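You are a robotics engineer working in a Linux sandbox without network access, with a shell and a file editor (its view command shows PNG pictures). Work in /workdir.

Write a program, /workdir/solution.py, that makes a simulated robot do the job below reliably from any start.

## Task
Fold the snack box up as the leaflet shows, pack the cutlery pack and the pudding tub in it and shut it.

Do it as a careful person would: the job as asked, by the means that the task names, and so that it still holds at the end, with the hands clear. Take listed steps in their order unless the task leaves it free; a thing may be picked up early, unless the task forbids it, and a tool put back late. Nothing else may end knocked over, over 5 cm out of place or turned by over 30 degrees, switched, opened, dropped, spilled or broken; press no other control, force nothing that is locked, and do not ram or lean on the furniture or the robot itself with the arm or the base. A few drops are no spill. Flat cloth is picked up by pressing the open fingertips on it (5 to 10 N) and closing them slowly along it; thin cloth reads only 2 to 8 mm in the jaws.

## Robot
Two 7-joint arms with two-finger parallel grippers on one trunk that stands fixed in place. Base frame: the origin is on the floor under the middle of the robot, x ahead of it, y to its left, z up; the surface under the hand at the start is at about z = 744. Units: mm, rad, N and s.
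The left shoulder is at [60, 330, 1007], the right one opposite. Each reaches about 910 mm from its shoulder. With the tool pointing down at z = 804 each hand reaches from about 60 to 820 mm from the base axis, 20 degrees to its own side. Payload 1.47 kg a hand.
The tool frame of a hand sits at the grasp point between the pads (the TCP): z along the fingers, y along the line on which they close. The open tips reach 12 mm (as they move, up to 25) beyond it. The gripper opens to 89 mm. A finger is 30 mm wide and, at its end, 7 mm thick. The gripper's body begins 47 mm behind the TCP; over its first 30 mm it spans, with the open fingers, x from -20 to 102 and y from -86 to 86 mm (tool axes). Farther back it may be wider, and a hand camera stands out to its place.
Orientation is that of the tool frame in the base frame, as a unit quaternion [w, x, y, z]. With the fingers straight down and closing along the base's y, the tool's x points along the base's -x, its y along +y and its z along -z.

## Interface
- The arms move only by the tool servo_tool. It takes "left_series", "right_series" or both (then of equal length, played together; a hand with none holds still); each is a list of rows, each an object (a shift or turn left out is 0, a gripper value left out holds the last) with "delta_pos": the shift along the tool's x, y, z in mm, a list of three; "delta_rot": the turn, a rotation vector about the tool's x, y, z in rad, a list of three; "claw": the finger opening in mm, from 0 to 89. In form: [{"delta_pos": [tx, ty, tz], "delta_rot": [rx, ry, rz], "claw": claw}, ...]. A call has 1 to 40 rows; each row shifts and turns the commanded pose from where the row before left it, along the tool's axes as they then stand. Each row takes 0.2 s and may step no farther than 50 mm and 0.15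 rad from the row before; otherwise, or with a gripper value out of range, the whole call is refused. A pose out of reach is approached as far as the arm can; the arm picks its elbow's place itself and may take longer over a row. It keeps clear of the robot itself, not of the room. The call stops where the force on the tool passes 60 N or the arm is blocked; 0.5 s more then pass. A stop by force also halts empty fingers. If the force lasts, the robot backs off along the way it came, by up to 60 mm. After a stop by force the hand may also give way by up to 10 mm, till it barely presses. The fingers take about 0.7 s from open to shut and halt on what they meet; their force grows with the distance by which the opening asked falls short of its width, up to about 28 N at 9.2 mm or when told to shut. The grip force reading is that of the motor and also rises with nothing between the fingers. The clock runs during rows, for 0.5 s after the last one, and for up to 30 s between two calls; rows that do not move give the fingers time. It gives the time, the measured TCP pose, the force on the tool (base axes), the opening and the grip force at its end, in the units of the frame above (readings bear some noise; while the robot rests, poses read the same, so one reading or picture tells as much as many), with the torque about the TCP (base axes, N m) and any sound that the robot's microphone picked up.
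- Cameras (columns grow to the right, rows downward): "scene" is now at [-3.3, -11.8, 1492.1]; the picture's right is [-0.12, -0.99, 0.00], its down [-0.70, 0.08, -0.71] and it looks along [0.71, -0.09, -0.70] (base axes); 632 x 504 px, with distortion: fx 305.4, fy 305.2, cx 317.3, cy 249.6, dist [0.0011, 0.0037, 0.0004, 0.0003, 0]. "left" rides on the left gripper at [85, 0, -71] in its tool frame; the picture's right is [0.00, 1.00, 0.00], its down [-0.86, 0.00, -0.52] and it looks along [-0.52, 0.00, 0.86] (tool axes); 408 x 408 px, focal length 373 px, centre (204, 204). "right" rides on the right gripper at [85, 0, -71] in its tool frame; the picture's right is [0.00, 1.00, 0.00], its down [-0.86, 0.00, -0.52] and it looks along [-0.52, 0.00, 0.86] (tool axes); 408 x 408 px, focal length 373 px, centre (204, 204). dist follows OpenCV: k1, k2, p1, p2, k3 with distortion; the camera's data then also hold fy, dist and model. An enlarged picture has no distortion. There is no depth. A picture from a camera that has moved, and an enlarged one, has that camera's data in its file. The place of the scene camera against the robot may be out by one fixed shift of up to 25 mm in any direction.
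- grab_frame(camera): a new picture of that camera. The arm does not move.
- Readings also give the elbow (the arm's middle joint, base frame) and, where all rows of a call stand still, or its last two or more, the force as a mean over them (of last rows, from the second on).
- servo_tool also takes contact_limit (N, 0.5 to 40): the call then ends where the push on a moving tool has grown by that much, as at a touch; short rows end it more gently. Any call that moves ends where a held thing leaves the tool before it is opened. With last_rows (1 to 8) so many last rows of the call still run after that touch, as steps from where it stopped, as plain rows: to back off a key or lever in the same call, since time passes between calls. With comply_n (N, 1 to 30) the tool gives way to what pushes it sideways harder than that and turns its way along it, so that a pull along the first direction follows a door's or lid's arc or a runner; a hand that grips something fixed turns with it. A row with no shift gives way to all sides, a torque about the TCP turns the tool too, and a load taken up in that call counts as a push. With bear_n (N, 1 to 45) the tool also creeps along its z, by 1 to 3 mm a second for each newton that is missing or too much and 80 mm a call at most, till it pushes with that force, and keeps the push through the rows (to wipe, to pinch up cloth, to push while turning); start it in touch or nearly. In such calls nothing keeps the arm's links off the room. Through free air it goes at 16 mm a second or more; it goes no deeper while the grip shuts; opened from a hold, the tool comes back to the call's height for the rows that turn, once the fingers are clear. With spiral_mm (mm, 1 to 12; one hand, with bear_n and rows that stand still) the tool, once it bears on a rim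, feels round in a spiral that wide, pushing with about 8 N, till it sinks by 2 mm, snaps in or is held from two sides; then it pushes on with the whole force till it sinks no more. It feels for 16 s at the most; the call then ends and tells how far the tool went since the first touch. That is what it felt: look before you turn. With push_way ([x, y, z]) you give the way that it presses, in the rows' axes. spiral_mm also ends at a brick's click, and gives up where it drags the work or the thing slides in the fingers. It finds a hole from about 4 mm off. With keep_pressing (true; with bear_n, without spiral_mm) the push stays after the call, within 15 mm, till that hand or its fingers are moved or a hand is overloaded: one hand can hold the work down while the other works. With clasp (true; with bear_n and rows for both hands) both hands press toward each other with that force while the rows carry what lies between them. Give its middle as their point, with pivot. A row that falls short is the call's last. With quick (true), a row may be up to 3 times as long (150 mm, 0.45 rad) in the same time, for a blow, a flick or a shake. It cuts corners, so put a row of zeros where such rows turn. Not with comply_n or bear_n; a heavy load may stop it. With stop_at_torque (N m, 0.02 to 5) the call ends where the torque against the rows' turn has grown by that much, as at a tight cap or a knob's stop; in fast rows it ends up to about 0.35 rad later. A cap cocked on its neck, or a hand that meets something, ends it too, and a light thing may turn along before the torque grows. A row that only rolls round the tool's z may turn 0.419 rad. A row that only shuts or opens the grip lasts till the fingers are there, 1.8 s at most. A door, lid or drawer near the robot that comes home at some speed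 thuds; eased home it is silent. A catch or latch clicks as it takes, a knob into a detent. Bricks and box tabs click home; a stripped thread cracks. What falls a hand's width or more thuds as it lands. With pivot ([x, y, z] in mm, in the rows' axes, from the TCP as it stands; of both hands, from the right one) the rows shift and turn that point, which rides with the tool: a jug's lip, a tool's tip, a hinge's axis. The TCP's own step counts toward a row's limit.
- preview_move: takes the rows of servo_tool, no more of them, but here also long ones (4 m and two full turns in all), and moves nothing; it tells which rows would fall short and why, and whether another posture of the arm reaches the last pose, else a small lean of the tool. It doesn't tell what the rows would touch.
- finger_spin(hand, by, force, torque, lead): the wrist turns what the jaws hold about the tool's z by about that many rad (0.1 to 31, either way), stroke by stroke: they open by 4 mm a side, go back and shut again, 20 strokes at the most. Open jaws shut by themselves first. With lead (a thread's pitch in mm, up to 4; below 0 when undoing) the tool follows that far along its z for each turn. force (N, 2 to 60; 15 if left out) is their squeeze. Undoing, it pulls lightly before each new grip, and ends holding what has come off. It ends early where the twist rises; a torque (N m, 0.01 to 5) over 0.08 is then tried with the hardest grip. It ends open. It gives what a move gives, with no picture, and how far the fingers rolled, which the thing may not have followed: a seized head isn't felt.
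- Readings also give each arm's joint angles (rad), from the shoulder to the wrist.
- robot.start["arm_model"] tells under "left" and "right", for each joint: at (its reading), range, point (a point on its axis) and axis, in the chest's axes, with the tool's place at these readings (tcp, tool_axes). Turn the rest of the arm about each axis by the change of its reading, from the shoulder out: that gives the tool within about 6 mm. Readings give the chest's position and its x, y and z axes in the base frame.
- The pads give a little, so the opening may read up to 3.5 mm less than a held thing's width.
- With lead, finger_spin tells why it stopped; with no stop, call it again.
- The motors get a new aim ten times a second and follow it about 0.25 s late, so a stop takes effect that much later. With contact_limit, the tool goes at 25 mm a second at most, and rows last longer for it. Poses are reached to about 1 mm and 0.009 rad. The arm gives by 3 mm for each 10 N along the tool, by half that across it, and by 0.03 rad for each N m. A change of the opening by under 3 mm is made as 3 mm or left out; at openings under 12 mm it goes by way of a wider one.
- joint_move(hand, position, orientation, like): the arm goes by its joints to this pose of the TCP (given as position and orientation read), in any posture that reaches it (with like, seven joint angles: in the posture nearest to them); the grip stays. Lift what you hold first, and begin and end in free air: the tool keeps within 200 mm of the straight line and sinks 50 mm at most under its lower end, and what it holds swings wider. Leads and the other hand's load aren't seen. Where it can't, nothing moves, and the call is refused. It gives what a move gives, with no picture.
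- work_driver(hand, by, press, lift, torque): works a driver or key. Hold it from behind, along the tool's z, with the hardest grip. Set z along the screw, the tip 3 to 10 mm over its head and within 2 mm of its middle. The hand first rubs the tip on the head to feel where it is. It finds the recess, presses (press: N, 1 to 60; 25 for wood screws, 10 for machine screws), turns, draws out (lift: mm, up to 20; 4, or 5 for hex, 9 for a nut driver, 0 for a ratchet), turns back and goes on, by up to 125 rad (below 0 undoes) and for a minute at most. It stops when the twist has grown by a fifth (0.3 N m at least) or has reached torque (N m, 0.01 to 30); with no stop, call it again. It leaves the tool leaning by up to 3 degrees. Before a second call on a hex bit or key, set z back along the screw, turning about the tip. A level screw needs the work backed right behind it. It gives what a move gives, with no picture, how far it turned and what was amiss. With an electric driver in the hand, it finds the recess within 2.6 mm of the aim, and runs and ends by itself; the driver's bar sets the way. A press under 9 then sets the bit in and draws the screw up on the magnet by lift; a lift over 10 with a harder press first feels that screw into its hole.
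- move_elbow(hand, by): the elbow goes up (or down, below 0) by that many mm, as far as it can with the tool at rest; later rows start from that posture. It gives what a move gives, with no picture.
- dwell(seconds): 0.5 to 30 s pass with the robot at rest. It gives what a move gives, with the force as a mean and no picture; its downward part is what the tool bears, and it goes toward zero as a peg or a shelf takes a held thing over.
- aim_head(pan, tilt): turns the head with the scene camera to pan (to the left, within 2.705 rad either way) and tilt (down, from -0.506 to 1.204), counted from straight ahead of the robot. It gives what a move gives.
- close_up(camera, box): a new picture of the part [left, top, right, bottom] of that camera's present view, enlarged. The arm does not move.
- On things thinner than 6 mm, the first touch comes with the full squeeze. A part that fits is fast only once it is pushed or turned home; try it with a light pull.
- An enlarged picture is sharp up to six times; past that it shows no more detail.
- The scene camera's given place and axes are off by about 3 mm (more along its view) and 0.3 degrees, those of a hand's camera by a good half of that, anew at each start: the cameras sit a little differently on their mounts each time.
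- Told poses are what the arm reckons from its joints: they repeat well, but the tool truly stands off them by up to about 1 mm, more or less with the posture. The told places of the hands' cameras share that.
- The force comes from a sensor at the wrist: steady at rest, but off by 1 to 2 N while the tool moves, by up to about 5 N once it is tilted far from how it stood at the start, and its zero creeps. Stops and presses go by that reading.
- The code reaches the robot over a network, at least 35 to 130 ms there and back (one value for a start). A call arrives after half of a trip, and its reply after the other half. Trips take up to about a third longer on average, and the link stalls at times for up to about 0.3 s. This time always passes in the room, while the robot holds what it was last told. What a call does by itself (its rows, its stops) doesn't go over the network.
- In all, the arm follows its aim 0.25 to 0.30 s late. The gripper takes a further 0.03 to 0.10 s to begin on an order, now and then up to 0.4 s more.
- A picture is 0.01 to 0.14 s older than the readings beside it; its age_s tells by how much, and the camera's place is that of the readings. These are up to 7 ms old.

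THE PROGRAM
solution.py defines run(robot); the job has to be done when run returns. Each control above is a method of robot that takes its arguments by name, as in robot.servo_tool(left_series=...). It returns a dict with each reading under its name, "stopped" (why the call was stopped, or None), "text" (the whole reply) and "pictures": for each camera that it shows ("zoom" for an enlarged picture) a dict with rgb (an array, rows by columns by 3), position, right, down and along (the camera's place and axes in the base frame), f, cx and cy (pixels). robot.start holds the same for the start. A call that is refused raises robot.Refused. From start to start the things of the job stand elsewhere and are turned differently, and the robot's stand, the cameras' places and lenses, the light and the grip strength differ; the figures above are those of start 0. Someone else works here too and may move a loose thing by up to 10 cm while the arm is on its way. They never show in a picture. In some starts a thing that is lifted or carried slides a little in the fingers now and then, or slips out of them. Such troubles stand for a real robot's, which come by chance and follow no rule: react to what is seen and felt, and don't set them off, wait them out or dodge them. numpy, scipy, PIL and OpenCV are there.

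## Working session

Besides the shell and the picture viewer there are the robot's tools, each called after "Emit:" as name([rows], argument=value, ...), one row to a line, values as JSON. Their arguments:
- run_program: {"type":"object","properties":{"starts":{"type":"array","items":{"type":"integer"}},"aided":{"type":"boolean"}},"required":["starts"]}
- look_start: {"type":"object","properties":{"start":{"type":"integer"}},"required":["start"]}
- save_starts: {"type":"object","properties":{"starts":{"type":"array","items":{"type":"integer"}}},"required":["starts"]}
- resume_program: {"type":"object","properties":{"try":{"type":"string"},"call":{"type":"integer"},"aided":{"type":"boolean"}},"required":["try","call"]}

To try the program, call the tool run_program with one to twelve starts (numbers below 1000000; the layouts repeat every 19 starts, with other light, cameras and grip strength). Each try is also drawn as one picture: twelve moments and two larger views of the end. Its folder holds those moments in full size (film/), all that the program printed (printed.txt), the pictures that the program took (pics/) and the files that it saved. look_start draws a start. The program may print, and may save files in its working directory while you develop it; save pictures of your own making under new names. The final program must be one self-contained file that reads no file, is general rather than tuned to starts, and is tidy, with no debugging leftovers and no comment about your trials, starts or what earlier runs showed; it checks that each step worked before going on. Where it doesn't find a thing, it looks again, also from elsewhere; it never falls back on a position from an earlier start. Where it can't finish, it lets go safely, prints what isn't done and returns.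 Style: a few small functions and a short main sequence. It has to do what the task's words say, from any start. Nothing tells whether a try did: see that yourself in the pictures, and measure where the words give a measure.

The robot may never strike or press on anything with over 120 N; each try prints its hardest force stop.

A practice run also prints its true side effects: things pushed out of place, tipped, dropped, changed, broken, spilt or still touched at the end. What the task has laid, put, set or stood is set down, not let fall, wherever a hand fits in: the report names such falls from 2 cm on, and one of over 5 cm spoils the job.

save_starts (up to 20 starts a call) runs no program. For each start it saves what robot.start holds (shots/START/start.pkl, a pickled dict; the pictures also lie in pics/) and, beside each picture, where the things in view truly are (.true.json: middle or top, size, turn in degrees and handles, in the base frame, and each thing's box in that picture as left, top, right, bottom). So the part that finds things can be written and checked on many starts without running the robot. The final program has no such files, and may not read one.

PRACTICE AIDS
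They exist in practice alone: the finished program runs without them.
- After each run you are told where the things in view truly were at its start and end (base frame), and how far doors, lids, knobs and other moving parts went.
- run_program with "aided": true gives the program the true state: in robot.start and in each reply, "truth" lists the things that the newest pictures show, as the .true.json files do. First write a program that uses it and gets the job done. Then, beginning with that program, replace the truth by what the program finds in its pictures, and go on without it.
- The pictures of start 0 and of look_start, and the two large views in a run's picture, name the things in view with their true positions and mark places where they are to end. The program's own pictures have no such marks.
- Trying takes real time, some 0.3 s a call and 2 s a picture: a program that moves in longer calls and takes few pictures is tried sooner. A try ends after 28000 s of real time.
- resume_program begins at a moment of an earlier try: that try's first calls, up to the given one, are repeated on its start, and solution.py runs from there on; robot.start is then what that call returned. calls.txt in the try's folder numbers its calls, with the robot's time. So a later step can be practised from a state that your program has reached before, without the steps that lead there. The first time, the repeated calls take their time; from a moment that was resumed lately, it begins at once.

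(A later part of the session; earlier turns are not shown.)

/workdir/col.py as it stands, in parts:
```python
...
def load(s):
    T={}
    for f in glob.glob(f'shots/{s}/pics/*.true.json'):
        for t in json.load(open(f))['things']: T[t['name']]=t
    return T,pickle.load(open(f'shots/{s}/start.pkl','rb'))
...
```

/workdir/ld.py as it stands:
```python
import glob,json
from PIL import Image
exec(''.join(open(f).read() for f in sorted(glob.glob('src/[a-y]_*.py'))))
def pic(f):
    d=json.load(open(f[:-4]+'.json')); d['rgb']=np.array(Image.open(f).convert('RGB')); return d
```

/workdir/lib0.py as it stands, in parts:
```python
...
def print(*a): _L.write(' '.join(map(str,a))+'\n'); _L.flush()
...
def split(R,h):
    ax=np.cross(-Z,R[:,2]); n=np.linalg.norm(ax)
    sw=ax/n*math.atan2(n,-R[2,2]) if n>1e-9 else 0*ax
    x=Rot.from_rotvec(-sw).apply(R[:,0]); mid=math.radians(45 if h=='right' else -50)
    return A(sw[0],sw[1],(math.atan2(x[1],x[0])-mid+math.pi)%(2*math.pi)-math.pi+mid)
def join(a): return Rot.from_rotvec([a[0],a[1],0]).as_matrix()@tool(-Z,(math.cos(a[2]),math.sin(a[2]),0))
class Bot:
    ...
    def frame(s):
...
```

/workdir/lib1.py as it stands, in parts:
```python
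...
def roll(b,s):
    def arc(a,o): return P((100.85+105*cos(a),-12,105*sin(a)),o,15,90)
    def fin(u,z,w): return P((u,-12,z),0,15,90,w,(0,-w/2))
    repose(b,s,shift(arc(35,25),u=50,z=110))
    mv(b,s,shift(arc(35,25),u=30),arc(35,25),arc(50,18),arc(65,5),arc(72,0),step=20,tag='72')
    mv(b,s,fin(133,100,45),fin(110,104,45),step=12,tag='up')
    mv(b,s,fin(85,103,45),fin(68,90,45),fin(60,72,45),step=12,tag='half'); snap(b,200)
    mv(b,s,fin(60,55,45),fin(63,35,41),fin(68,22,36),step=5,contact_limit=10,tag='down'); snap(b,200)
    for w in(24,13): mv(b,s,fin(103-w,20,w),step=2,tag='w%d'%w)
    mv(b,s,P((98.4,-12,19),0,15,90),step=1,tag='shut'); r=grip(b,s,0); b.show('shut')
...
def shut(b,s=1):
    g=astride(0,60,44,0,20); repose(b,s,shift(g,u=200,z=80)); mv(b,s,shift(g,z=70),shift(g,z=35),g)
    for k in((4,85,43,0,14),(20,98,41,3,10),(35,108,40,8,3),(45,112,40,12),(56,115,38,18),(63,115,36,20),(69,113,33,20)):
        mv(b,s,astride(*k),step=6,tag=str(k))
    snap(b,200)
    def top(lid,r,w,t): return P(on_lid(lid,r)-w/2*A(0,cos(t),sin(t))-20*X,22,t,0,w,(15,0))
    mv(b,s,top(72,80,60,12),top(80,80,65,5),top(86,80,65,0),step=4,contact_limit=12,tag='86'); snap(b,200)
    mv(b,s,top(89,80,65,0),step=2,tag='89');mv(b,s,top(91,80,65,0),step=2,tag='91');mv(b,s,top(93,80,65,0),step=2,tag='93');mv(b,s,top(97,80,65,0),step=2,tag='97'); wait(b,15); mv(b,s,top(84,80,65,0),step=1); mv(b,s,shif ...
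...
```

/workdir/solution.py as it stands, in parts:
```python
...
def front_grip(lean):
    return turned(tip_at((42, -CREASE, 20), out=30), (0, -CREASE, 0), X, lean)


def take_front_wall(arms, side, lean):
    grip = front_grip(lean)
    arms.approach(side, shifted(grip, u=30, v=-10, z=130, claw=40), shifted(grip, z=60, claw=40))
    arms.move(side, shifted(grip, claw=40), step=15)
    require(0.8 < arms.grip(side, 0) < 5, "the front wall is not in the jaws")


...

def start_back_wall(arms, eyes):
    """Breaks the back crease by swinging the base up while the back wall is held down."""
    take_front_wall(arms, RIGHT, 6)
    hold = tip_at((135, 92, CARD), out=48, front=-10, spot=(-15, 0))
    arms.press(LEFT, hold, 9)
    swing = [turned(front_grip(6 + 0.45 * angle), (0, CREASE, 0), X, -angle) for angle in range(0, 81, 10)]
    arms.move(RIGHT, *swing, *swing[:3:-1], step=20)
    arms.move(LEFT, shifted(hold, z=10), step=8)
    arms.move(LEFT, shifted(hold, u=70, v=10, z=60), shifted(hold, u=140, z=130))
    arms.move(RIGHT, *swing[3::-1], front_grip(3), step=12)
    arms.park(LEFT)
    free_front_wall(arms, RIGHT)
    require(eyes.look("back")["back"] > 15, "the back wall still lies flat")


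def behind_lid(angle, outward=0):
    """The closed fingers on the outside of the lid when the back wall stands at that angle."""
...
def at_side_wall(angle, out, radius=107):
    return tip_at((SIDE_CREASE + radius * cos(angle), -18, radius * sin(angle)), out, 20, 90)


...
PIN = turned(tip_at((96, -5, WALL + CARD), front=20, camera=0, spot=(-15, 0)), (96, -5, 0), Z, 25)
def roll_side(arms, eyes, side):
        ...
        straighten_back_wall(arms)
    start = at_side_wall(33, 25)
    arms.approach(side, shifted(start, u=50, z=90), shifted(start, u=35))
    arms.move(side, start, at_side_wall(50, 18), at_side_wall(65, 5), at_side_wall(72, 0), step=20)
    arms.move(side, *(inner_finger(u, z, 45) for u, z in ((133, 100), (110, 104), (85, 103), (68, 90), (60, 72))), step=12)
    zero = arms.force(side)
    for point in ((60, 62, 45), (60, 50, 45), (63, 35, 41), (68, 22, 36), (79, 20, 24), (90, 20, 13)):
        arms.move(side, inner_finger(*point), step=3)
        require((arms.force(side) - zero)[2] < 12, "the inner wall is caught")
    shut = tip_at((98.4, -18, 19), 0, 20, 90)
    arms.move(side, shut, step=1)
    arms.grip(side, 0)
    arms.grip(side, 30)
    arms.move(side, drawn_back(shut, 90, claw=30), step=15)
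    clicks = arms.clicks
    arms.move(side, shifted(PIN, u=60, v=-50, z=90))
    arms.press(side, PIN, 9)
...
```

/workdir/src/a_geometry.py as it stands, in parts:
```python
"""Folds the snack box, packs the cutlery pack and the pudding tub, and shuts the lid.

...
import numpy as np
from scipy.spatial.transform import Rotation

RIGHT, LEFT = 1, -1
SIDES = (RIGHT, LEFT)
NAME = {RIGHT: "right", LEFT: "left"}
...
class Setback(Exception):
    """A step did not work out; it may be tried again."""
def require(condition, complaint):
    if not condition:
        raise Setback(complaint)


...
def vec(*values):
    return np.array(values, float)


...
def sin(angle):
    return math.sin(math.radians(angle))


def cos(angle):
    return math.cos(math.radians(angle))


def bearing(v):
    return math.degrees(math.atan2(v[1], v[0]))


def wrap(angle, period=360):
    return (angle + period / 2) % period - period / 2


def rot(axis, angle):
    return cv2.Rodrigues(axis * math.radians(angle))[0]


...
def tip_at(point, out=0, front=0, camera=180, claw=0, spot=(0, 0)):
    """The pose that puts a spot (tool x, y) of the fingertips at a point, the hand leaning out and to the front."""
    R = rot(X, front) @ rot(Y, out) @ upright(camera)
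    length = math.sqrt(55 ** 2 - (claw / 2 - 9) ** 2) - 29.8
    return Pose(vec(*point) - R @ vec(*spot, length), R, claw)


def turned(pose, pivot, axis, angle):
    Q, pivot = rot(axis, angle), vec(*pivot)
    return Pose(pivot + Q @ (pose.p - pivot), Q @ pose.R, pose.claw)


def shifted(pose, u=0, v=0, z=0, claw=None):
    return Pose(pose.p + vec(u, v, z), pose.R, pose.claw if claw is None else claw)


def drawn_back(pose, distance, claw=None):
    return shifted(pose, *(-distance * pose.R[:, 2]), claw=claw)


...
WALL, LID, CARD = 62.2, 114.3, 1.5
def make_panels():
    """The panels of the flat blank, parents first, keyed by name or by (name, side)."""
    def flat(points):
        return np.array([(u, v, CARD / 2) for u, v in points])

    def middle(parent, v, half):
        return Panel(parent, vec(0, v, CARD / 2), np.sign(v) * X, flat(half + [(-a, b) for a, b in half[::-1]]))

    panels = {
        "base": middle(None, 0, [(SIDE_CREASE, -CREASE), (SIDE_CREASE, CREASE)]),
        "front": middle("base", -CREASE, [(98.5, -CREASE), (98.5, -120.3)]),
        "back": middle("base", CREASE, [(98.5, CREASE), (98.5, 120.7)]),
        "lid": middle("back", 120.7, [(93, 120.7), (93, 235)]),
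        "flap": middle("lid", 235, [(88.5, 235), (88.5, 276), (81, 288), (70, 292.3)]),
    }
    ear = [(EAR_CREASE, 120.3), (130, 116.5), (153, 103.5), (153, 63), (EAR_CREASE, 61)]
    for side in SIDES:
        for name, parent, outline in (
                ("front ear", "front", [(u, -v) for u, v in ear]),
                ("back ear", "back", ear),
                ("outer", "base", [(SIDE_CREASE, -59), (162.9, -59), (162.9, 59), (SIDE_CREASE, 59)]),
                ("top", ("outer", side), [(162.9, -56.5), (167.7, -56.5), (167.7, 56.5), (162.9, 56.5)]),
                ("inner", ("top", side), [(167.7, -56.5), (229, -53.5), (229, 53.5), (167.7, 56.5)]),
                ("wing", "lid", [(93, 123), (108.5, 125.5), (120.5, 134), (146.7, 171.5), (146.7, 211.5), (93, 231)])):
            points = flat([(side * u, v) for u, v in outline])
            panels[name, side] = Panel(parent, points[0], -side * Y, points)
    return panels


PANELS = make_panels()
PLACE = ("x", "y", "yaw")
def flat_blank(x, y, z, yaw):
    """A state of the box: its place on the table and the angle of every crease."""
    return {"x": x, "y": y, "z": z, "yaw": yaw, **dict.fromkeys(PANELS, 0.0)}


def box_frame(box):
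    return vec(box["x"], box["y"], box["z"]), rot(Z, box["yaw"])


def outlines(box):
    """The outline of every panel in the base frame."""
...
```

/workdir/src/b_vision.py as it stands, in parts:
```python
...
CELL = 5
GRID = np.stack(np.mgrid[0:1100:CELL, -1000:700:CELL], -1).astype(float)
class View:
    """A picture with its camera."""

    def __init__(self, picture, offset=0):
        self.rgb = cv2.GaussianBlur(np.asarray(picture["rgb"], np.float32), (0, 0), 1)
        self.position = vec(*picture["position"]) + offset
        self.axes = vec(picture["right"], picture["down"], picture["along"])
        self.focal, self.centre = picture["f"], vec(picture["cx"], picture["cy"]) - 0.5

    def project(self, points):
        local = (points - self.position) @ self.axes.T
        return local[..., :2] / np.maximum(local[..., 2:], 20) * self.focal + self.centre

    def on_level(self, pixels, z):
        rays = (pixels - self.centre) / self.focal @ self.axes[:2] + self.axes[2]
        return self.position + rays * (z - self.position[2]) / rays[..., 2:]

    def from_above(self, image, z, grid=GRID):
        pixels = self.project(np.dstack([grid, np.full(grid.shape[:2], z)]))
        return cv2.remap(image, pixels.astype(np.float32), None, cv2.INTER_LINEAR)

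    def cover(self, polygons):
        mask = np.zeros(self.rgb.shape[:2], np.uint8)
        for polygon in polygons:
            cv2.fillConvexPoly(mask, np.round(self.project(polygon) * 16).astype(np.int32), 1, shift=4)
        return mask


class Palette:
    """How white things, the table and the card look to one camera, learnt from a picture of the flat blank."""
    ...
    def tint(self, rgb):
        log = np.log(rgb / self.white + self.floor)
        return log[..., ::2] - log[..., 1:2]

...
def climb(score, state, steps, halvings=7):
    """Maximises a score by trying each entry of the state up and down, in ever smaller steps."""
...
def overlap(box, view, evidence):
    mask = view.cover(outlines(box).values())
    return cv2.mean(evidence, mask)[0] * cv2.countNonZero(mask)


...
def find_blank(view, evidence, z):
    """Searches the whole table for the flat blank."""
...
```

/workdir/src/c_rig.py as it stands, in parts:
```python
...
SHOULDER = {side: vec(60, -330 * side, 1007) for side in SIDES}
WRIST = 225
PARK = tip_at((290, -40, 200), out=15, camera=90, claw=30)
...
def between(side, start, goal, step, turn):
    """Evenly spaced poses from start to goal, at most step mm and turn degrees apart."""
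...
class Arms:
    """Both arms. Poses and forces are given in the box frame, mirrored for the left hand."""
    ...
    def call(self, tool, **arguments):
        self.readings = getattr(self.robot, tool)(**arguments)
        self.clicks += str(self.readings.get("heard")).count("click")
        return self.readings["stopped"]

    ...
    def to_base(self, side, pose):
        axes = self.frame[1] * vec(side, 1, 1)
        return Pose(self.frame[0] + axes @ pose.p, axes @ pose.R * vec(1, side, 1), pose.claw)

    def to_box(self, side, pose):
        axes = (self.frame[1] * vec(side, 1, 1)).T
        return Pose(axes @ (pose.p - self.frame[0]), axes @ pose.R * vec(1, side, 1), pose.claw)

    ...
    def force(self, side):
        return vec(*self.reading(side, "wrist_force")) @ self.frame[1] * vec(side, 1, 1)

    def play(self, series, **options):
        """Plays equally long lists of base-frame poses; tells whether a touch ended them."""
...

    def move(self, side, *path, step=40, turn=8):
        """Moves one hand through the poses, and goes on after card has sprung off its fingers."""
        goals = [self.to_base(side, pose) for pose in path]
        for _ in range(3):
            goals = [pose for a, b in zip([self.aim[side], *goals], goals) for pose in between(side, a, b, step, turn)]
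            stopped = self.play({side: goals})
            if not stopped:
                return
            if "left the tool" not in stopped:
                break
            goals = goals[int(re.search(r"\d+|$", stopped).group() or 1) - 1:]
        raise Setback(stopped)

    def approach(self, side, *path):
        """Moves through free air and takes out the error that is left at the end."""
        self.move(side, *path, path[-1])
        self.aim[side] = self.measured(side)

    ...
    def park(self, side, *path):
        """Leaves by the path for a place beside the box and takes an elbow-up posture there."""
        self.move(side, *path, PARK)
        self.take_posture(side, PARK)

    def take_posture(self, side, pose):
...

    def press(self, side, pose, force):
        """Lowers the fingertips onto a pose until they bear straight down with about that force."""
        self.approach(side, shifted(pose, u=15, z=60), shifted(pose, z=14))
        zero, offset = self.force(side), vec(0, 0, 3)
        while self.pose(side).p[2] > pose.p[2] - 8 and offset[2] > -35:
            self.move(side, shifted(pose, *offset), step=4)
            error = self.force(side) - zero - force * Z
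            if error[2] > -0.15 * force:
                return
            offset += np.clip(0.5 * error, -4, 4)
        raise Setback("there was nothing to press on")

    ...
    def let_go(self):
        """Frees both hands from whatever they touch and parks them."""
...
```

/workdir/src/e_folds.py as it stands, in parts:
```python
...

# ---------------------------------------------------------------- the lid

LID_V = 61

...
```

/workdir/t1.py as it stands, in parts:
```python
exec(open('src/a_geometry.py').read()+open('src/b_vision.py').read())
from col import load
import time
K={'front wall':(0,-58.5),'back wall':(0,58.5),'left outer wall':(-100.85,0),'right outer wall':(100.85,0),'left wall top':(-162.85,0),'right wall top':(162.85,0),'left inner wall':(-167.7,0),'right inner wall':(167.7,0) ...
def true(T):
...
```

```bash
cd /workdir && python3 - <<'EOF'
s=open('src/e_folds.py').read()
i=s.index('\n\n# ---------------------------------------------------------------- the lid')
open('src/f_tray.py','w').write(s[:i]); open('src/h_lid.py','w').write(s[i:])
import os; os.remove('src/e_folds.py')
EOF
cat >> src/b_vision.py <<'EOF'


def opened(mask, size):
    return cv2.morphologyEx(mask.astype(np.uint8), cv2.MORPH_OPEN, np.ones((size, size), np.uint8))


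def blobs(mask, least):
    count, labels, stats, _ = cv2.connectedComponentsWithStats(mask.astype(np.uint8))
    return [labels == k for k in range(1, count) if stats[k, cv2.CC_STAT_AREA] >= least]


def table_outline(view, evidence, z):
    parts = blobs(opened(view.from_above(evidence, z) < -0.6, 5), 800)
    require(parts, "the table is not in view")
    hull = cv2.convexHull(GRID[np.any(parts, 0)].astype(np.float32))[:, 0]
    return np.insert(hull.astype(float), 2, z, 1)


def signed_distance(mask):
    """For each cell of GRID, how far it lies inside the mask."""
    inside, outside = (cv2.distanceTransform(part.astype(np.uint8), cv2.DIST_L2, 5) for part in (mask, ~mask))
    return CELL * np.clip(np.where(mask, inside - 0.5, 0.5 - outside), -100, 100)


def find_mark(view, tint, thing, z):
    """The middle and bearing of the coloured mark on top of a thing, or None."""
    mask = tint @ thing.tint > 1
    gap = 1 + int(thing.gap * view.focal / (view.position[2] - z))
    found = []
    for blob in blobs(cv2.dilate(mask.astype(np.uint8), np.ones((gap, gap), np.uint8)), 100):
        points = view.on_level(np.argwhere(blob & mask)[:, ::-1], z)[:, :2]
        middle, size, angle = cv2.minAreaRect(points.astype(np.float32))
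        misfit = np.abs(np.sort(size) - thing.mark).max()
        found.append((misfit, *middle, z, angle + 90 * (size[0] < size[1])))
    misfit, *place = min(found, default=[99])
    return (vec(*place[:3]), place[3]) if misfit < 9 else None
EOF
cat > t3.py <<'EOF'
from ld import *
M=[]
for s in(38,44,49):
    fs=sorted(f for f in glob.glob(f'runs/053_start{s}/pics/*.png') if '/000' not in f)
    v=View(pic(fs[0])); pal=Palette(v,v.cover([vec((400,-700,743),(850,-700,743),(850,200,743),(400,200,743))])>0)
    r=[]
    for f in fs[2:]:
        w=View(pic(f)); t=pal.tint(w.rgb); b=t@vec(-.5,1); o=t@vec(1,-.5)
        print(f[-22:],w.rgb.shape,'blue',t.reshape(-1,2)[np.argsort(-b.ravel())[:150]].mean(0).round(2),'orange',t.reshape(-1,2)[np.argsort(-o.ravel())[:1000]].mean(0).round(2),pal.tints[1:].round(2).tolist())
        h=np.histogram2d(-t[...,1].ravel(),t[...,0].ravel(),bins=240,range=[[-1,1.4],[-1.2,1.2]])[0]; h=np.minimum(255,np.log1p(h)*60).astype(np.uint8); h[100,::5]=128;h[::5,120]=128; r.append(h)
    M.append(np.hstack(r))
cv2.imwrite('m.png',np.vstack(M))
EOF
python3 t3.py
```

```text
rt38/pics/007_zoom.png (504, 632, 3) blue [-0.13  0.22] orange [ 0.59 -0.75] [[-0.36, -0.2], [0.18, -0.22]]
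rt38/pics/009_left.png (408, 408, 3) blue [-0.2   0.35] orange [ 0.62 -0.95] [[-0.36, -0.2], [0.18, -0.22]]
rt38/pics/011_left.png (408, 408, 3) blue [-0.19  0.31] orange [ 0.65 -1.1 ] [[-0.36, -0.2], [0.18, -0.22]]
rt44/pics/007_zoom.png (504, 632, 3) blue [-0.33  0.36] orange [ 0.7  -0.56] [[-0.41, -0.03], [0.17, -0.17]]
rt44/pics/009_left.png (408, 408, 3) blue [-0.23  0.35] orange [ 0.71 -0.45] [[-0.41, -0.03], [0.17, -0.17]]
rt44/pics/012_left.png (408, 408, 3) blue [-0.35  0.02] orange [ 0.71 -0.43] [[-0.41, -0.03], [0.17, -0.17]]
rt49/pics/007_zoom.png (504, 632, 3) blue [-0.1   0.23] orange [ 0.71 -0.45] [[-0.35, -0.19], [0.19, -0.1]]
t49/pics/009_right.png (408, 408, 3) blue [-0.21  0.35] orange [ 0.83 -0.75] [[-0.35, -0.19], [0.19, -0.1]]
rt49/pics/012_left.png (408, 408, 3) blue [-0.07  0.15] orange [ 0.69 -0.52] [[-0.35, -0.19], [0.19, -0.1]]
```

View /workdir/m.png

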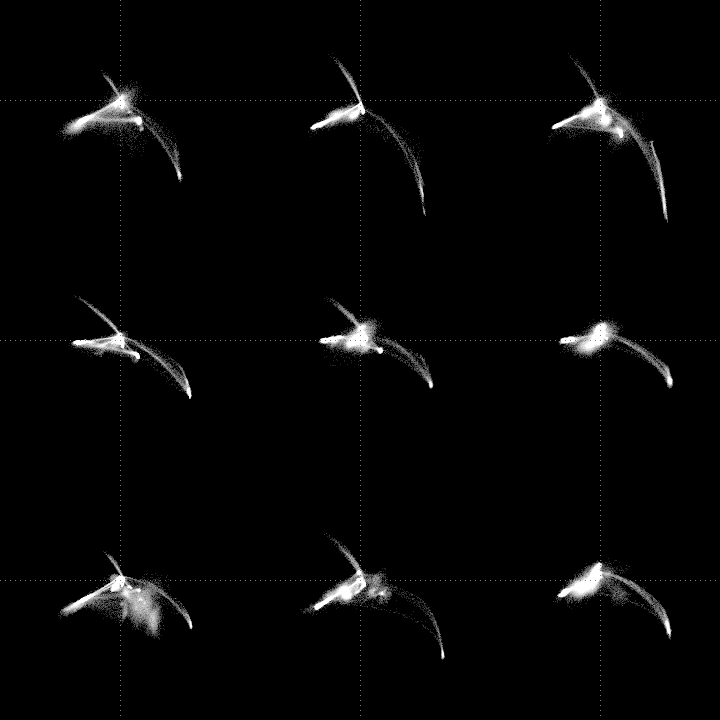

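```bash
cd /workdir && python3 - <<'EOF'
s=open('src/b_vision.py').read()
s=s[:s.index('def find_mark')]+'''def blue_lettering(view, palette, kernel):
    paper = palette.tint(cv2.morphologyEx(view.rgb, cv2.MORPH_CLOSE, kernel))
    red, blue = np.moveaxis(palette.tint(view.rgb) - paper, -1, 0)
    return opened((blue > 0.09) & (blue - red > 0.16) & (np.abs(paper).max(-1) < 0.27), 2)


def orange_lid(view, palette, kernel):
    return opened(palette.tint(view.rgb)[..., 0] > palette.tints[2, 0] + 0.27, 3)


def find_mark(view, palette, thing, z):
    """The middle and the bearing of the mark on top of a thing, or None."""
    def square(size):
        return np.ones((1 + 2 * int(size / 2 * view.focal / (view.position[2] - z)),) * 2, np.uint8)

    mask, best = thing.mark(view, palette, square(9)), (9, None)
    for blob in blobs(cv2.dilate(mask, square(thing.mark_gaps)), 100):
        points = view.on_level(np.argwhere(blob * mask)[:, ::-1], z)[:, :2]
        middle, size, angle = cv2.minAreaRect(points.astype(np.float32))
        misfit = np.abs(np.sort(size) - thing.mark_size).max()
        if misfit < best[0]:
            best = misfit, (vec(*middle, z), angle + 90 * (size[0] < size[1]), size)
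    return best[1]
'''
open('src/b_vision.py','w').write(s)
EOF
cat > t3.py <<'EOF'
from ld import *
from col import load
Thing=namedtuple('Thing','name mark mark_size mark_gaps')
TH=[Thing('cutlery pack',blue_lettering,(11,125),16),Thing('pudding tub',orange_lid,(56,56),2)]
for s in(38,44,49):
    T=load(s-38)[0]; T.update(load(s-19)[0])
    fs=sorted(f for f in glob.glob(f'runs/053_start{s}/pics/*.png') if '/000' not in f)
    v=View(pic(fs[0])); pal=Palette(v,v.cover([vec((400,-700,743),(850,-700,743),(850,200,743),(400,200,743))])>0)
    for f in fs[1:]:
        w=View(pic(f)); o=f[-22:]
        for t in TH:
            k=T[t.name]; r=find_mark(w,pal,t,k['foot_top_z'][1])
            o+=' | '+(str((r[0]-k['centre'])[:2].round(1))+' %.1f '%wrap(r[1]-k['yaw'],180)+str(np.sort(r[2]).round()) if r else '-')
        print(o)
EOF
python3 t3.py
```

```text
rt38/pics/006_zoom.png | - | [7.9 1. ] 64.4 [49. 54.]
rt38/pics/007_zoom.png | [9.4 3. ] -0.3 [  8. 122.] | [8.2 1.8] 81.6 [55. 57.]
rt38/pics/009_left.png | [ 0.6 -0.3] -0.2 [  8. 121.] | -
rt38/pics/011_left.png | - | [ 2.  -0.5] 45.3 [54. 54.]
rt44/pics/006_zoom.png | [9.7 3.2] 0.4 [  7. 119.] | -
rt44/pics/007_zoom.png | [11.1  4. ] 0.7 [  8. 123.] | [9.7 5.1] 74.7 [56. 58.]
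rt44/pics/009_left.png | [-0.5 -0. ] -0.1 [  8. 118.] | -
rt44/pics/012_left.png | - | [ 0.4 -0.1] 85.5 [54. 54.]
rt49/pics/006_zoom.png | - | [11.4 -6.5] -4.2 [51. 52.]
rt49/pics/007_zoom.png | [11.4 -9. ] -0.0 [  7. 123.] | [11.3 -6.1] -4.2 [55. 56.]
t49/pics/009_right.png | [ 0.2 -2.5] 0.1 [  7. 119.] | -
rt49/pics/012_left.png | - | [-1.1 -2.6] 62.3 [54. 55.]
```

```bash
cd /workdir && sed -i 's/angle + 90 \* (size\[0\] < size\[1\]), size)/angle + 90 * (size[0] < size[1]))/' src/b_vision.py && python3 - <<'EOF'
def sub(f,a,b):
    s=open(f).read(); assert a in s,a; open(f,'w').write(s.replace(a,b))
sub('src/b_vision.py','def __init__(self, picture, offset=0):','def __init__(self, picture):')
sub('src/b_vision.py',' + offset\n','\n')
sub('src/a_geometry.py','from scipy.spatial','from scipy.ndimage import map_coordinates\nfrom scipy.spatial')
sub('src/c_rig.py','''    def press(self''','''    def touch(self, side, depth):
        """Goes straight down until the hand meets something, and tells its pose there."""
        start = self.aim[side]
        stopped = self.play({side: list(between(side, start, shifted(start, z=-depth), 1.5, 1))}, contact_limit=4)
        require(stopped, "nothing was felt under the hand")
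        return self.pose(side)

    def press(self''')
EOF
cat > sub.py <<'EOF'
def sub(f,a,b):
    import glob; f=glob.glob(f'src/{f}_*.py')[0] if len(f)==1 else f
    s=open(f).read(); assert s.count(a)==1,(s.count(a),a); open(f,'w').write(s.replace(a,b))
def redef(f,name,text):
    import glob,re; f=glob.glob(f'src/{f}_*.py')[0] if len(f)==1 else f
    s=open(f).read(); m=re.search(r'^( *)def %s\(.*\n((\1 .*|)\n)*'%name,s,re.M); old=m.group().rstrip('\n')
    open(f,'w').write(s.replace(old,text.strip('\n')))
EOF
cat > src/d_eyes.py <<'EOF'


ROUGH_TABLE_Z = 744
WORKSPACE = vec(*((x, y, ROUGH_TABLE_Z) for x, y in ((400, -700), (850, -700), (850, 200), (400, 200))))


class Eyes:
    """Keeps track of the table, and of the place and the creases of the box."""

    def __init__(self, robot, arms):
        self.robot, self.arms = robot, arms
        self.box, self.bias, self.loose = None, {}, []

    def picture(self, camera):
        return View(self.robot.grab_frame(camera=camera)["pictures"][camera])

    def close_up(self, points):
        pixels, size = self.scene.project(points), vec(*self.scene.rgb.shape[1::-1])
        corners = [*np.clip(pixels.min(0) - 12, 0, size - 40), *np.clip(pixels.max(0) + 12, 40, size)]
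        return View(self.robot.close_up(camera="scene", box=list(map(int, corners)))["pictures"]["zoom"])

    def survey(self):
        """Finds the blank and maps the table; tells whether the blank was in plain view."""
        view = self.scene = self.picture("scene")
        self.palette = Palette(view, view.cover([WORKSPACE]) > 0)
        evidence = self.palette.evidence(view)
        table = view.cover([table_outline(view, evidence, ROUGH_TABLE_Z)])
        self.box = self.fit(find_blank(view, evidence * table, ROUGH_TABLE_Z), view, evidence * table)
        blank = view.cover(outlines(self.box).values())
        near_blank = cv2.dilate(blank, None, iterations=2)
        self.backdrop = table & ~cv2.dilate((evidence > 0.3) & ~near_blank, None)
        first = View(self.robot.start["pictures"]["scene"])
        free = np.maximum(view.from_above(np.where(near_blank, np.abs(evidence), -evidence), ROUGH_TABLE_Z),
                          first.from_above(-self.palette.evidence(first), ROUGH_TABLE_Z)) > 0.5
        top = view.from_above(table, ROUGH_TABLE_Z) > 0
        self.depth, self.room = signed_distance(top), signed_distance(opened(top & ~free, 4) == 0)
        return cv2.mean(evidence, blank)[0] > 0.6

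    def fit(self, box, view, evidence, creases=(), **steps):
        def score(state):
            return overlap(state, view, evidence)

        for crease in creases:
            box = max(({**box, crease: angle} for angle in range(0, 111, 10)), key=score)
        return climb(score, box, {"x": 16, "y": 16, "yaw": 6, **steps, **dict.fromkeys(self.loose, 12)})

    def scene_evidence(self):
        flat = {**self.box, **dict.fromkeys(PANELS, 0)}
        view = self.close_up(np.vstack([*outlines(flat).values(), *outlines(self.box).values()]))
        pixels = np.dstack(np.indices(view.rgb.shape[:2])[::-1])
        backdrop = self.scene.from_above(self.backdrop, 0, view.on_level(pixels, 0)[..., :2])
        return view, self.palette.evidence(view) * backdrop

    def hand_evidence(self, side):
        view = self.picture(NAME[side])
        card = view.rgb[view.cover(outlines(self.box).values()) > 0]
        view.rgb /= np.exp(np.insert(np.median(self.palette.tint(card), 0) - self.palette.tints[2], 1, 0))
        return view, self.palette.evidence(view)

    def biased(self, box, sign):
        return {key: value + sign * self.bias.get(key, 0) for key, value in box.items()}

    def look(self, *creases):
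        """Measures the box anew with the scene camera, searching widely for the creases just folded."""
        self.loose += [crease for crease in creases if crease not in self.loose]
        self.box = self.biased(self.fit(self.biased(self.box, 1), *self.scene_evidence(), creases), -1)
        if self.bias:
            self.arms.frame = box_frame(self.box)
        return self.box

    def spot(self, thing, around, reach, height):
        """Looks for a thing whose top is that high over the table in one part of the scene."""
        shift = vec(self.bias["x"], self.bias["y"], self.bias["z"])
        view = self.close_up(around + shift + reach * vec(X, Y, -X, -Y))
        found = find_mark(view, self.palette, thing, self.box["z"] + height + shift[2])
        return found and (found[0] - shift, found[1])
EOF
cat > src/e_placing.py <<'EOF'


# ---------------------------------------------------------------- laying the blank out

AHEAD = box_frame(flat_blank(400, -165, ROUGH_TABLE_Z, -90))
ASIDE = tip_at((395, -200, 255), out=5, front=-20, camera=90, claw=30)
RIM = np.vstack([np.linspace(a, b, 6) for panel in PANELS.values()
                 for a, b in zip(panel.outline, np.roll(panel.outline, 1, 0))])
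NEEDS_SUPPORT = vec((-100, -70), (100, -70), (-190, -15), (60, -88))


def survey(arms, eyes):
    for side in SIDES:
        arms.take_posture(side, ASIDE)
    for pan in (-0.25, -0.7, 0.2):
        arms.call("aim_head", pan=pan, tilt=0.9)
        if eyes.survey():
            return
    raise Setback("the blank is not in view")


def spots(points, places):
    """Points of the box frame for each of many places (x, y, yaw), as complex numbers."""
    return places[:, :2] @ [[1], [1j]] + np.exp(1j * np.radians(places[:, 2:])) * (points[:, :2] @ [1, 1j])


def sample(plan, points, places):
    cells = (spots(points, places) - complex(*GRID[0, 0])) / CELL
    return map_coordinates(plan, [cells.real, cells.imag], order=1, mode="nearest")


def excess(value):
    return np.maximum(value, 0)


def clash(eyes, places):
    """A penalty for lying close to other things or too far over the table's edge."""
    room, depth = sample(eyes.room, RIM, places).min(1), sample(eyes.depth, NEEDS_SUPPORT, places).min(1)
    return 3 * excess(8 - room) + 0.3 * excess(30 - room) + 3 * excess(-depth) + 0.3 * excess(15 - depth)


def awkwardness(eyes, places):
    """A penalty for places where the folds would strain the arms' reach or meet the table's edge."""
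    cost = 0.03 * np.linalg.norm(places[:, :2] - (510, -170), axis=1) + 0.3 * np.abs(places[:, 2] + 98)
    for side, pose in extreme_poses():
        wrist = drawn_back(pose, WRIST).p * vec(side, 1, 1)
        reach = np.abs(spots(wrist[None], places)[:, 0] - complex(*SHOULDER[side][:2]))
        rise = ROUGH_TABLE_Z + wrist[2] - SHOULDER[side][2]
        cost += (excess(np.hypot(reach, rise) - 685) ** 2 + excess(215 - reach) ** 2) / 60
    return cost + 2 * excess(20 - np.abs(sample(eyes.depth, vec((-22, -124)), places)[:, 0])) + clash(eyes, places)


def route(eyes, start, goal):
    """Places from start to goal that swerve round other things."""
    swerves = vec(*itertools.product(range(-30, 31, 6), range(-30, 31, 6), [0]))
    places = [start]
    for left in range(math.ceil(np.abs((goal - start) / (25, 25, 6)).max()), 1, -1):
        options = places[-1] + (goal - places[-1]) / left + swerves
        places.append(options[(clash(eyes, options) + (swerves ** 2).sum(1) / 20).argmin()])
    return vec(*places, goal)


def lean_to_reach(distance):
    return math.degrees(math.asin(np.clip((distance - 695) / 235, 0, 0.7)))


def fingertip_track(side, track, z):
    """Base-frame poses of the closed fingers along a track on the table, leaning toward the shoulder."""
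    ways = complex(*SHOULDER[side][:2]) - track
    lean, heading = max(15, lean_to_reach(np.abs(ways).max())), np.angle(ways.mean(), deg=True)
    points = [(point.real, point.imag, z) for point in track]
    return [turned(tip_at(point, lean, spot=(-15, 0)), point, Z, heading) for point in points]


def place_of(box):
    return vec(box["x"], box["y"], wrap(box["yaw"] + 90) - 90)


def feel_table(arms, eyes):
    track = spots(vec((0, 0)), place_of(eyes.box)[None])[0]
    pose = arms.to_box(RIGHT, *fingertip_track(RIGHT, track, eyes.box["z"] + CARD))
    arms.approach(RIGHT, shifted(pose, z=130), shifted(pose, z=26))
    eyes.box["z"] += arms.touch(RIGHT, 55).p[2] - pose.p[2]
    arms.move(RIGHT, shifted(pose, z=100), ASIDE)


def drag(arms, places, z):
    """Slides the blank through the places under one fingertip of each hand."""
    across = 100 * rot(Z, -90 - places[:, 2].mean()) @ X
    tracks = {side: fingertip_track(side, spots(vec(20 * Y + side * across), places)[:, 0], z + CARD) for side in SIDES}
    for side in SIDES:
        first = arms.to_box(side, tracks[side][0])
        arms.move(side, shifted(first, u=30, z=130))
        arms.press(side, first, 7)
        sag = arms.aim[side].p - tracks[side][0].p
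        points = np.vstack([np.linspace(a.p, b.p, 4)[1:] for a, b in zip(tracks[side], tracks[side][1:])])
        tracks[side] = [arms.aim[side]._replace(p=point + sag) for point in points]
    stopped = arms.play(tracks)
    require(not stopped, stopped)
    arms.play({side: [shifted(tracks[side][-1], z=z) for z in (6, 15, 50, 90)] for side in SIDES})
    for side in SIDES:
        arms.move(side, ASIDE)


def lay_out_blank(arms, eyes):
    places = vec(*itertools.product(range(340, 641, 10), range(-440, 21, 20), range(-115, -74, 5)))
    costs = awkwardness(eyes, places)
    for _ in range(4):
        here = place_of(eyes.look())
        if awkwardness(eyes, here[None])[0] < costs.min() + 8 or (np.abs(places[costs.argmin()] - here) < (5, 7, 2)).all():
            return
        drag(arms, route(eyes, here, places[costs.argmin()]), eyes.box["z"])
    raise Setback("the blank does not follow the fingers")


def calibrate(arms, eyes):
    """Measures the scene camera's error against a hand camera, whose own error cancels between opposite views."""
    arms.frame, fits = box_frame(eyes.look()), []
    for camera in (180, 0):
        arms.approach(RIGHT, tip_at((115 * cos(camera), 30, 250), camera=camera, claw=89))
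        fits.append(eyes.fit(eyes.box, *eyes.hand_evidence(RIGHT)))
    for side in SIDES:
        arms.park(side)
    require(np.abs(place_of(fits[0]) - place_of(fits[1])).max() < 15, "the blank moved while it was measured")
    seen = eyes.fit(eyes.box, *eyes.scene_evidence())
    eyes.box.update({key: (fits[0][key] + fits[1][key]) / 2 for key in PLACE})
    eyes.bias = {key: seen[key] - eyes.box[key] for key in (*PLACE, "z")}
    arms.frame = box_frame(eyes.box)
EOF
cat > src/g_packing.py <<'EOF'


# ---------------------------------------------------------------- packing

Thing = namedtuple("Thing", "name mark mark_size mark_gaps height width berth way_in way_out")
PACK = Thing("cutlery pack", blue_lettering, (8, 121), 16, 17, 32, berth=((0, 34, 16), 30, 0),
             way_in=((-25, 80), (-2, 40), (0, 0)), way_out=((0, 40), (-25, 110)))
TUB = Thing("pudding tub", orange_lid, (55, 55), 2, 36, 54, berth=((0, -4, 14), 0, -90),
            way_in=((-20, 80), (-13, 60), (-13, 2), (3, 2), (0, 0)), way_out=((-13, 50), (-43, 120)))
BOARD = 8


def search_table(arms, eyes, thing):
    """Goes over the table in enlarged pictures, a second time with the hands elsewhere."""
    for retreat in (shifted(PARK, u=30, v=-170, z=50), shifted(PARK, u=-100, v=-120, z=100)):
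        for side in SIDES:
            arms.move(side, retreat)
        for u, v in itertools.product((-350, -550, -150, 300), (130, -70, 330)):
            found = eyes.spot(thing, arms.frame[0] + arms.frame[1] @ vec(u, v, 0), 190, BOARD + thing.height)
            if found:
                return found
    raise Setback(f"the {thing.name} is not in view")


def grip_on(arms, side, thing, top, direction):
    """The pose that grips a thing low down and across its width, and how far the hand leans along the thing."""
    to_shoulder = (SHOULDER[side] - top)[:2]
    lean, skew = lean_to_reach(np.linalg.norm(to_shoulder)), wrap(direction - bearing(to_shoulder), 180)
    pitch, roll, point = lean * cos(skew), lean * sin(skew), top - 11.5 * Z
    if thing is TUB:
        pitch, roll, point, skew = 28, 0, top - vec(4, 0, 24), 0
    pose = turned(tip_at(point, pitch, roll, claw=thing.width), top, Z, bearing(to_shoulder) + skew)
    return arms.to_box(side, pose), pitch


def beside_box(pose):
    return shifted(pose, u=max(0, 290 - pose.p[0]))


def pick_up(arms, eyes, thing):
    found = search_table(arms, eyes, thing)
    side = RIGHT if (found[0] - arms.frame[0]) @ arms.frame[1][:, 0] > 0 else LEFT
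    grip, pitch = grip_on(arms, side, thing, *found)
    wide = thing.width + 32
    arms.park(side)
    arms.approach(side, beside_box(shifted(grip, z=170, claw=wide)), shifted(grip, z=170, claw=wide))
    found = find_mark(eyes.picture(NAME[side]), eyes.palette, thing, found[0][2])
    require(found, f"the {thing.name} is not under the hand")
    grip, pitch = grip_on(arms, side, thing, *found)
    arms.approach(side, shifted(grip, z=thing.height + 8, claw=wide))
    require(not arms.feel_way(side, shifted(grip, claw=wide)), f"a finger landed on the {thing.name}")
    require(abs(arms.grip(side, thing.width - 4.5) - thing.width) < 3, f"the {thing.name} is not in the jaws")
    return side, grip, pitch


def pack(arms, eyes, thing):
    side, grip, pitch = pick_up(arms, eyes, thing)
    point, roll, heading = thing.berth
    berth = turned(tip_at(point, pitch, roll, claw=thing.width), point, Z, heading)
    tight, free = thing.width - 4.5, thing.width * 1.27
    way_in = [shifted(berth, v=v, z=z, claw=tight) for v, z in thing.way_in]
    lifted = shifted(grip, z=45, claw=tight)
    arms.move(side, lifted, step=15)
    arms.move(side, beside_box(lifted), shifted(way_in[0], u=270, v=-30, z=-10), shifted(way_in[0], u=200, v=-20), way_in[0], step=25)
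    arms.feel_way(side, *way_in[1:])
    require(abs(arms.pose(side).claw - thing.width) < 3, f"the {thing.name} slipped out")
    require(arms.pose(side).p[2] < berth.p[2] + 8, f"the {thing.name} is caught on the way in")
    arms.grip(side, free)
    arms.move(side, *(shifted(berth, v=v, z=z, claw=free) for v, z in thing.way_out), step=20)
    for side in SIDES:
        arms.park(side)
    eyes.look()
    require(eyes.spot(thing, arms.frame[0], 130, CARD + thing.height), f"the {thing.name} is not seen in the box")
EOF
cat > src/i_main.py <<'EOF'


# ---------------------------------------------------------------- the job

STEPS = (
    ("find the blank", survey),
    ("find the table's height", feel_table),
    ("lay the blank out", lay_out_blank),
    ("measure the blank", calibrate),
    ("raise the front wall", fold_front_wall),
    ("break the back crease", start_back_wall),
    ("raise the back wall", fold_back_wall),
    ("turn the left ears in", raise_side, LEFT),
    ("turn the right ears in", raise_side, RIGHT),
    ("lock the right wall", roll_side, RIGHT),
    ("lock the left wall", roll_side, LEFT),
    ("pack the cutlery pack", pack, PACK),
    ("pack the pudding tub", pack, TUB),
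    ("fold the tuck flap", fold_flap),
    ("fold the right wing", fold_wing, RIGHT),
    ("fold the left wing", fold_wing, LEFT),
    ("shut the lid", shut_lid),
)


def attempt(arms, eyes, name, step, *details):
    """Tries a step up to three times, letting go and looking again after each setback."""
    for earlier in range(3):
        try:
            if earlier and eyes.box:
                eyes.look()
            step(arms, eyes, *details)
            return True
        except (Setback, arms.robot.Refused) as setback:
            print(f"Trying to {name}: {setback}.")
            arms.let_go()
    return False


def run(robot):
    arms = Arms(robot, AHEAD)
    eyes = Eyes(robot, arms)
    for index, step in enumerate(STEPS):
        if not attempt(arms, eyes, *step):
            print("Not done:", ", ".join(name for name, *_ in STEPS[index:]))
            return
    print("The snack box is folded, packed and shut.")
EOF
python3 - <<'EOF'
from sub import *
redef('c','touch','''
    def feel_way(self, side, *path, step=4):
        """Moves slowly through the poses; tells whether the hand met something on the way."""
        return self.play({side: self.waypoints(side, [self.to_base(side, pose) for pose in path], step, 2)}, contact_limit=5)
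''')
sub('c','''            goals = [pose for a, b in zip([self.aim[side], *goals], goals) for pose in between(side, a, b, step, turn)]
''','''            goals = self.waypoints(side, goals, step, turn)
''')
sub('c','''    def move(self''','''    def waypoints(self, side, goals, step, turn):
        return [pose for a, b in zip([self.aim[side], *goals], goals) for pose in between(side, a, b, step, turn)]

    def move(self''')
sub('e','''    eyes.box["z"] += arms.touch(RIGHT, 55).p[2] - pose.p[2]
''','''    require(arms.feel_way(RIGHT, shifted(pose, z=-28), step=1.5), "the table was not felt")
    eyes.box["z"] += arms.pose(RIGHT).p[2] - pose.p[2]
''')
sub('f','''    hold = tip_at((135, 92, CARD), out=48, front=-10, spot=(-15, 0))
    arms.press(LEFT, hold, 9)''','''    hold = BACK_HOLD
    arms.press(LEFT, hold, 9)''')
sub('f','def start_back_wall','''BACK_HOLD = tip_at((135, 92, CARD), out=48, front=-10, spot=(-15, 0))


def start_back_wall''')
open('src/f_tray.py','a').write('''

def extreme_poses():
    """The poses of the folds that lie farthest from and nearest to the shoulders."""
    return ([(LEFT, BACK_HOLD), (RIGHT, behind_lid(9)), (RIGHT, behind_lid(80))]
            + list(itertools.product(SIDES, (PIN, front_grip(8), at_side_wall(50, 48)))))
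''')
EOF
cat > dev.py <<'EOF'


# ================= DEV
import pickle, base64, traceback, sys, builtins
_L = open('log.txt', 'w')
def log(*a): _L.write(' '.join(map(str, a)) + '\n'); _L.flush()
def print(*a): builtins.print(*a); log('!!', *a)
TN = {'front wall': 'front', 'back wall': 'back', 'lid': 'lid', 'tuck flap': 'flap'}
for _s in SIDES:
    for _a, _b in (('outer wall', 'outer'), ('wall top', 'top'), ('inner wall', 'inner'), ('front ear', 'front ear'), ('back ear', 'back ear'), ('lid wing', 'wing')):
        TN[NAME[_s] + ' ' + _a] = (_b, _s)
def short(k): return k if isinstance(k, str) else NAME[k[1]][0].upper() + ''.join(w[0] for w in k[0].split())
class Spy:
    def __init__(s, r, n=0): s.r = r; s.start = r.start; s.Refused = r.Refused; s.n = n; s.T = {}; s.t = 0
    def __getattr__(s, name):
        def f(**k):
            s.n += 1; o = getattr(s.r, name)(**k); s.t = o.get('t', s.t)
            if 'truth' in o: s.T = {t['name'].replace('snack box ', ''): t for t in o['truth']}
            if o.get('stopped') and 'contact_limit' not in k: log('  stop#%d' % s.n, where(), o['stopped'][:60])
            if o.get('heard'): log('  heard#%d' % s.n, where(), o['heard'])
            return o
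        return f
def where():
    f = sys._getframe(2)
    while f.f_code.co_name in vars(Arms): f = f.f_back
    return f'{f.f_code.co_name}+{f.f_lineno - f.f_code.co_firstlineno}'
def true_place(T):
    K = {'front wall': (0, -58.5), 'back wall': (0, 58.5), 'left outer wall': (-100.85, 0), 'right outer wall': (100.85, 0)}
    b = T['snack box']; a = [(0, 0)]; w = [b['centre'][:2]]
    for n, k in K.items():
        if n in T:
            u = (vec(*T[n]['pivot']) - b['centre']) @ rot(Z, b['yaw'])
            a.append((abs(k[0]) * np.sign(u[0]), k[1])); w.append(T[n]['pivot'][:2])
    if len(a) < 2: return vec(*b['centre'][:2], b['yaw'])
    a = np.array(a) @ [1, 1j]; w = np.array(w) @ [1, 1j]
    e = np.sum((w - w.mean()) * np.conj(a - a.mean())); e /= abs(e); o = w.mean() - e * a.mean()
    return vec(o.real, o.imag, math.degrees(np.angle(e)))
def report(e):
    T = e.robot.T; o = '  box %.0f %.0f %.1f' % tuple(place_of(e.box))
    if 'snack box' in T: o += ' err %.1f %.1f %.1f z%.1f' % (*wrap(place_of(e.box) - true_place(T)), e.box['z'] + .75 - T['snack box']['centre'][2])
    for n, k in TN.items():
        t = T.get(n, {}).get('now')
        if k in e.loose or (t is not None and abs(t - e.box[k]) > 4): o += ' %s=%.0f' % (short(k), e.box[k]) + ('/%.0f' % t if t is not None else '')
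    log(o)
_look = Eyes.look
def look(s, *a, **k): r = _look(s, *a, **k); report(s); return r
Eyes.look = look
_drag = drag
def drag(arms, places, z): log('  drag to', places[-1], len(places)); _drag(arms, places, z)
SAID = {}
def peek(tag='', pic=False):
    a, e = CUR
    if pic: e.close_up(box_frame(e.box)[0] + 170 * vec(X, Y, -X * .7, -Y, Z))
    o = '   ' + str(tag)
    for s in SIDES: o += ' %s F%s' % (NAME[s][0], ','.join('%.1f' % x for x in a.force(s)))
    for n, k in TN.items():
        t = e.robot.T.get(n, {}).get('now')
        if t is not None and abs(t - SAID.get(k, 0)) > 1.9: SAID[k] = t; o += ' %s=%.0f' % (short(k), t)
    log(o)
RESUME = None; UNTIL = 99
def run(robot):
    global CUR
    first = 0; spy = Spy(robot); arms = Arms(spy, AHEAD); eyes = Eyes(spy, arms); CUR = arms, eyes
    def plain(o): return {k: (type(v).__name__, vars(v)) if isinstance(v, (View, Palette)) else v for k, v in vars(o).items() if k not in ('robot', 'arms')}
    if RESUME:
        import zlib
        first, spy.n, arms.frame, d = pickle.loads(zlib.decompress(base64.b64decode(RESUME)))
        for k, v in d.items():
            if k in ('scene', 'palette'): o = object.__new__(globals()[v[0]]); vars(o).update(v[1]); v = o
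            setattr(eyes, k, v)
    for i, step in list(enumerate(STEPS))[first:UNTIL + 1]:
        log('#%d t=%.0f [%d] %s' % (spy.n, spy.t, i, step[0]))
        if i:
            import zlib
            d = plain(eyes); d['scene'] = ('View', {**d['scene'][1], 'rgb': np.zeros(eyes.scene.rgb.shape, np.uint8)})
            d['depth'] = d['depth'].round(); d['room'] = d['room'].round()
            open('state%d.txt' % i, 'wb').write(base64.b64encode(zlib.compress(pickle.dumps((i, spy.n, arms.frame, d)))))
        try: ok = attempt(arms, eyes, *step)
        except Exception: log(traceback.format_exc()[-500:]); return
        if step[1] is calibrate: report(eyes); log('  bias', {k: round(float(v), 1) for k, v in eyes.bias.items()})
        if not ok: log('GAVE UP'); return
    log('END #%d t=%.0f' % (spy.n, spy.t))
EOF
cat > build.sh <<'EOF'
# usage: build.sh UNTIL [RUN STEP]   (extra.py appended if present)
cat src/[a-y]_*.py dev.py > solution.py
echo "UNTIL = ${1:-99}" >> solution.py
if [ -n "$2" ]; then echo "RESUME = '$(cat runs/$2/state$3.txt)'" >> solution.py; grep "\[$3\]" runs/$2/log.txt; fi
[ -f extra.py ] && cat extra.py >> solution.py
python3 -m pyflakes solution.py 2>/dev/null | grep undefined; python3 -c "import solution"
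EOF
cat > t4.py <<'EOF'
from ld import *
from col import load
import time,pickle
M=[];G=[]
for s in range(19):
    class R:
        start=load(s)[1]
        def grab_frame(self,camera): return load(s+19)[1]
    e=Eyes(R(),None); t0=time.time(); ok=e.survey(); t1=time.time()
    places = vec(*itertools.product(range(340, 641, 10), range(-440, 21, 20), range(-115, -74, 5))); c=awkwardness(e,places); g=places[c.argmin()]
    r=route(e,place_of(e.box),g); G.append(tuple(map(int,g)))
    print(s,ok,place_of(e.box).round(),g,'%.0f clash %.0f here %.0f route'%(c.min(),clash(e,g[None])[0],awkwardness(e,r[:1])[0]),clash(e,r).round().astype(int), '%.1f %.1f'%(t1-t0,time.time()-t1) if s==0 else '')
    im=np.zeros((*e.room.shape,3),np.uint8); im[e.depth>0]=(40,90,40); im[e.room<0]=200
    for p,col in((r[0],(0,150,255)),(g,(255,255,0))):
        z=(spots(RIM,p[None])[0]+1000j)/5; im[z.real.astype(int),z.imag.astype(int)]=col
    M.append(im[30:210,40:300][::-1,::-1])
M.append(M[0]*0); cv2.imwrite('m.png',np.vstack([np.hstack(M[i:i+5]) for i in range(0,20,5)])); open('goals.txt','w').write(str(sorted(set(G))))
EOF
python3 t4.py
```

```text
0 True [ 585. -165.  -95.] [ 520. -180. -100.] 1 clash 0 here 29 route [14  3  0  0] 0.4 0.2
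1 True [ 444. -174.  -68.] [ 480. -180. -100.] 2 clash 0 here 11 route [0 0 0 0 0 0 0] 
2 True [ 520. -140.  -66.] [ 510. -180. -100.] 1 clash 0 here 96 route [0 0 0 0 0 0 0] 
3 True [ 545. -228. -104.] [ 510. -200.  -95.] 2 clash 0 here 115 route [58  6  0] 
4 True [ 523. -180.  -95.] [ 510. -180. -100.] 1 clash 0 here 1 route [0 0] 
5 True [ 559. -389. -106.] [ 530. -260.  -95.] 7 clash 3 here 464 route [0 0 0 0 0 0 3] 
6 True [438. -85. -77.] [ 470. -180. -100.] 2 clash 0 here 201 route [191  20   2   0   0] 
7 True [ 564. -284.  -85.] [ 470. -260. -100.] 4 clash 0 here 160 route [57  6  3  1  0] 
8 True [ 560.  -74. -114.] [ 540.   20. -100.] 10 clash 3 here 242 route [130 129  90   9   3] 
9 True [ 448. -168.  -31.] [430. -80. -95.] 5 clash 0 here 181 route [30  4  0  0  0  0  0  0  2  4  2  0] 
10 True [ 490. -200.  -92.] [ 470. -180.  -95.] 2 clash 0 here 4 route [1 0] 
11 False [ 308. -562.  -83.] [ 560. -120. -100.] 156 clash 149 here 754 route [532 532 533 535 453 273 166 159 151 171 182 197 223 263 250 242 232 146
 149] 
12 True [ 630. -157. -179.] [ 530. -140.  -95.] 4 clash 2 here 5097 route [ 91  91  62  36  58 103  72  68  69  69  67  37   6   5   4   2] 
13 True [ 572. -302. -168.] [ 490. -260. -100.] 3 clash 0 here 4948 route [0 0 0 0 0 0 0 0 0 0 0 0 0] 
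14 True [ 606. -210.  -66.] [520.   0. -95.] 6 clash 0 here 768 route [144 114 119 123 100  11   4   1   0   0] 
15 True [583. -69. -82.] [530.  20. -85.] 18 clash 9 here 279 route [175 108  28  10   9] 
16 True [ 622. -351.  -43.] [ 540. -240.  -95.] 4 clash 0 here 2047 route [18  6  4  2  0  1  1  2  2  0] 
17 True [ 614. -293. -127.] [ 560. -180.  -95.] 10 clash 7 here 1583 route [170 136 137 162 164  60   7] 
18 True [ 562. -189. -101.] [ 510. -180.  -95.] 1 clash 0 here 73 route [40  7  3  0] 
```

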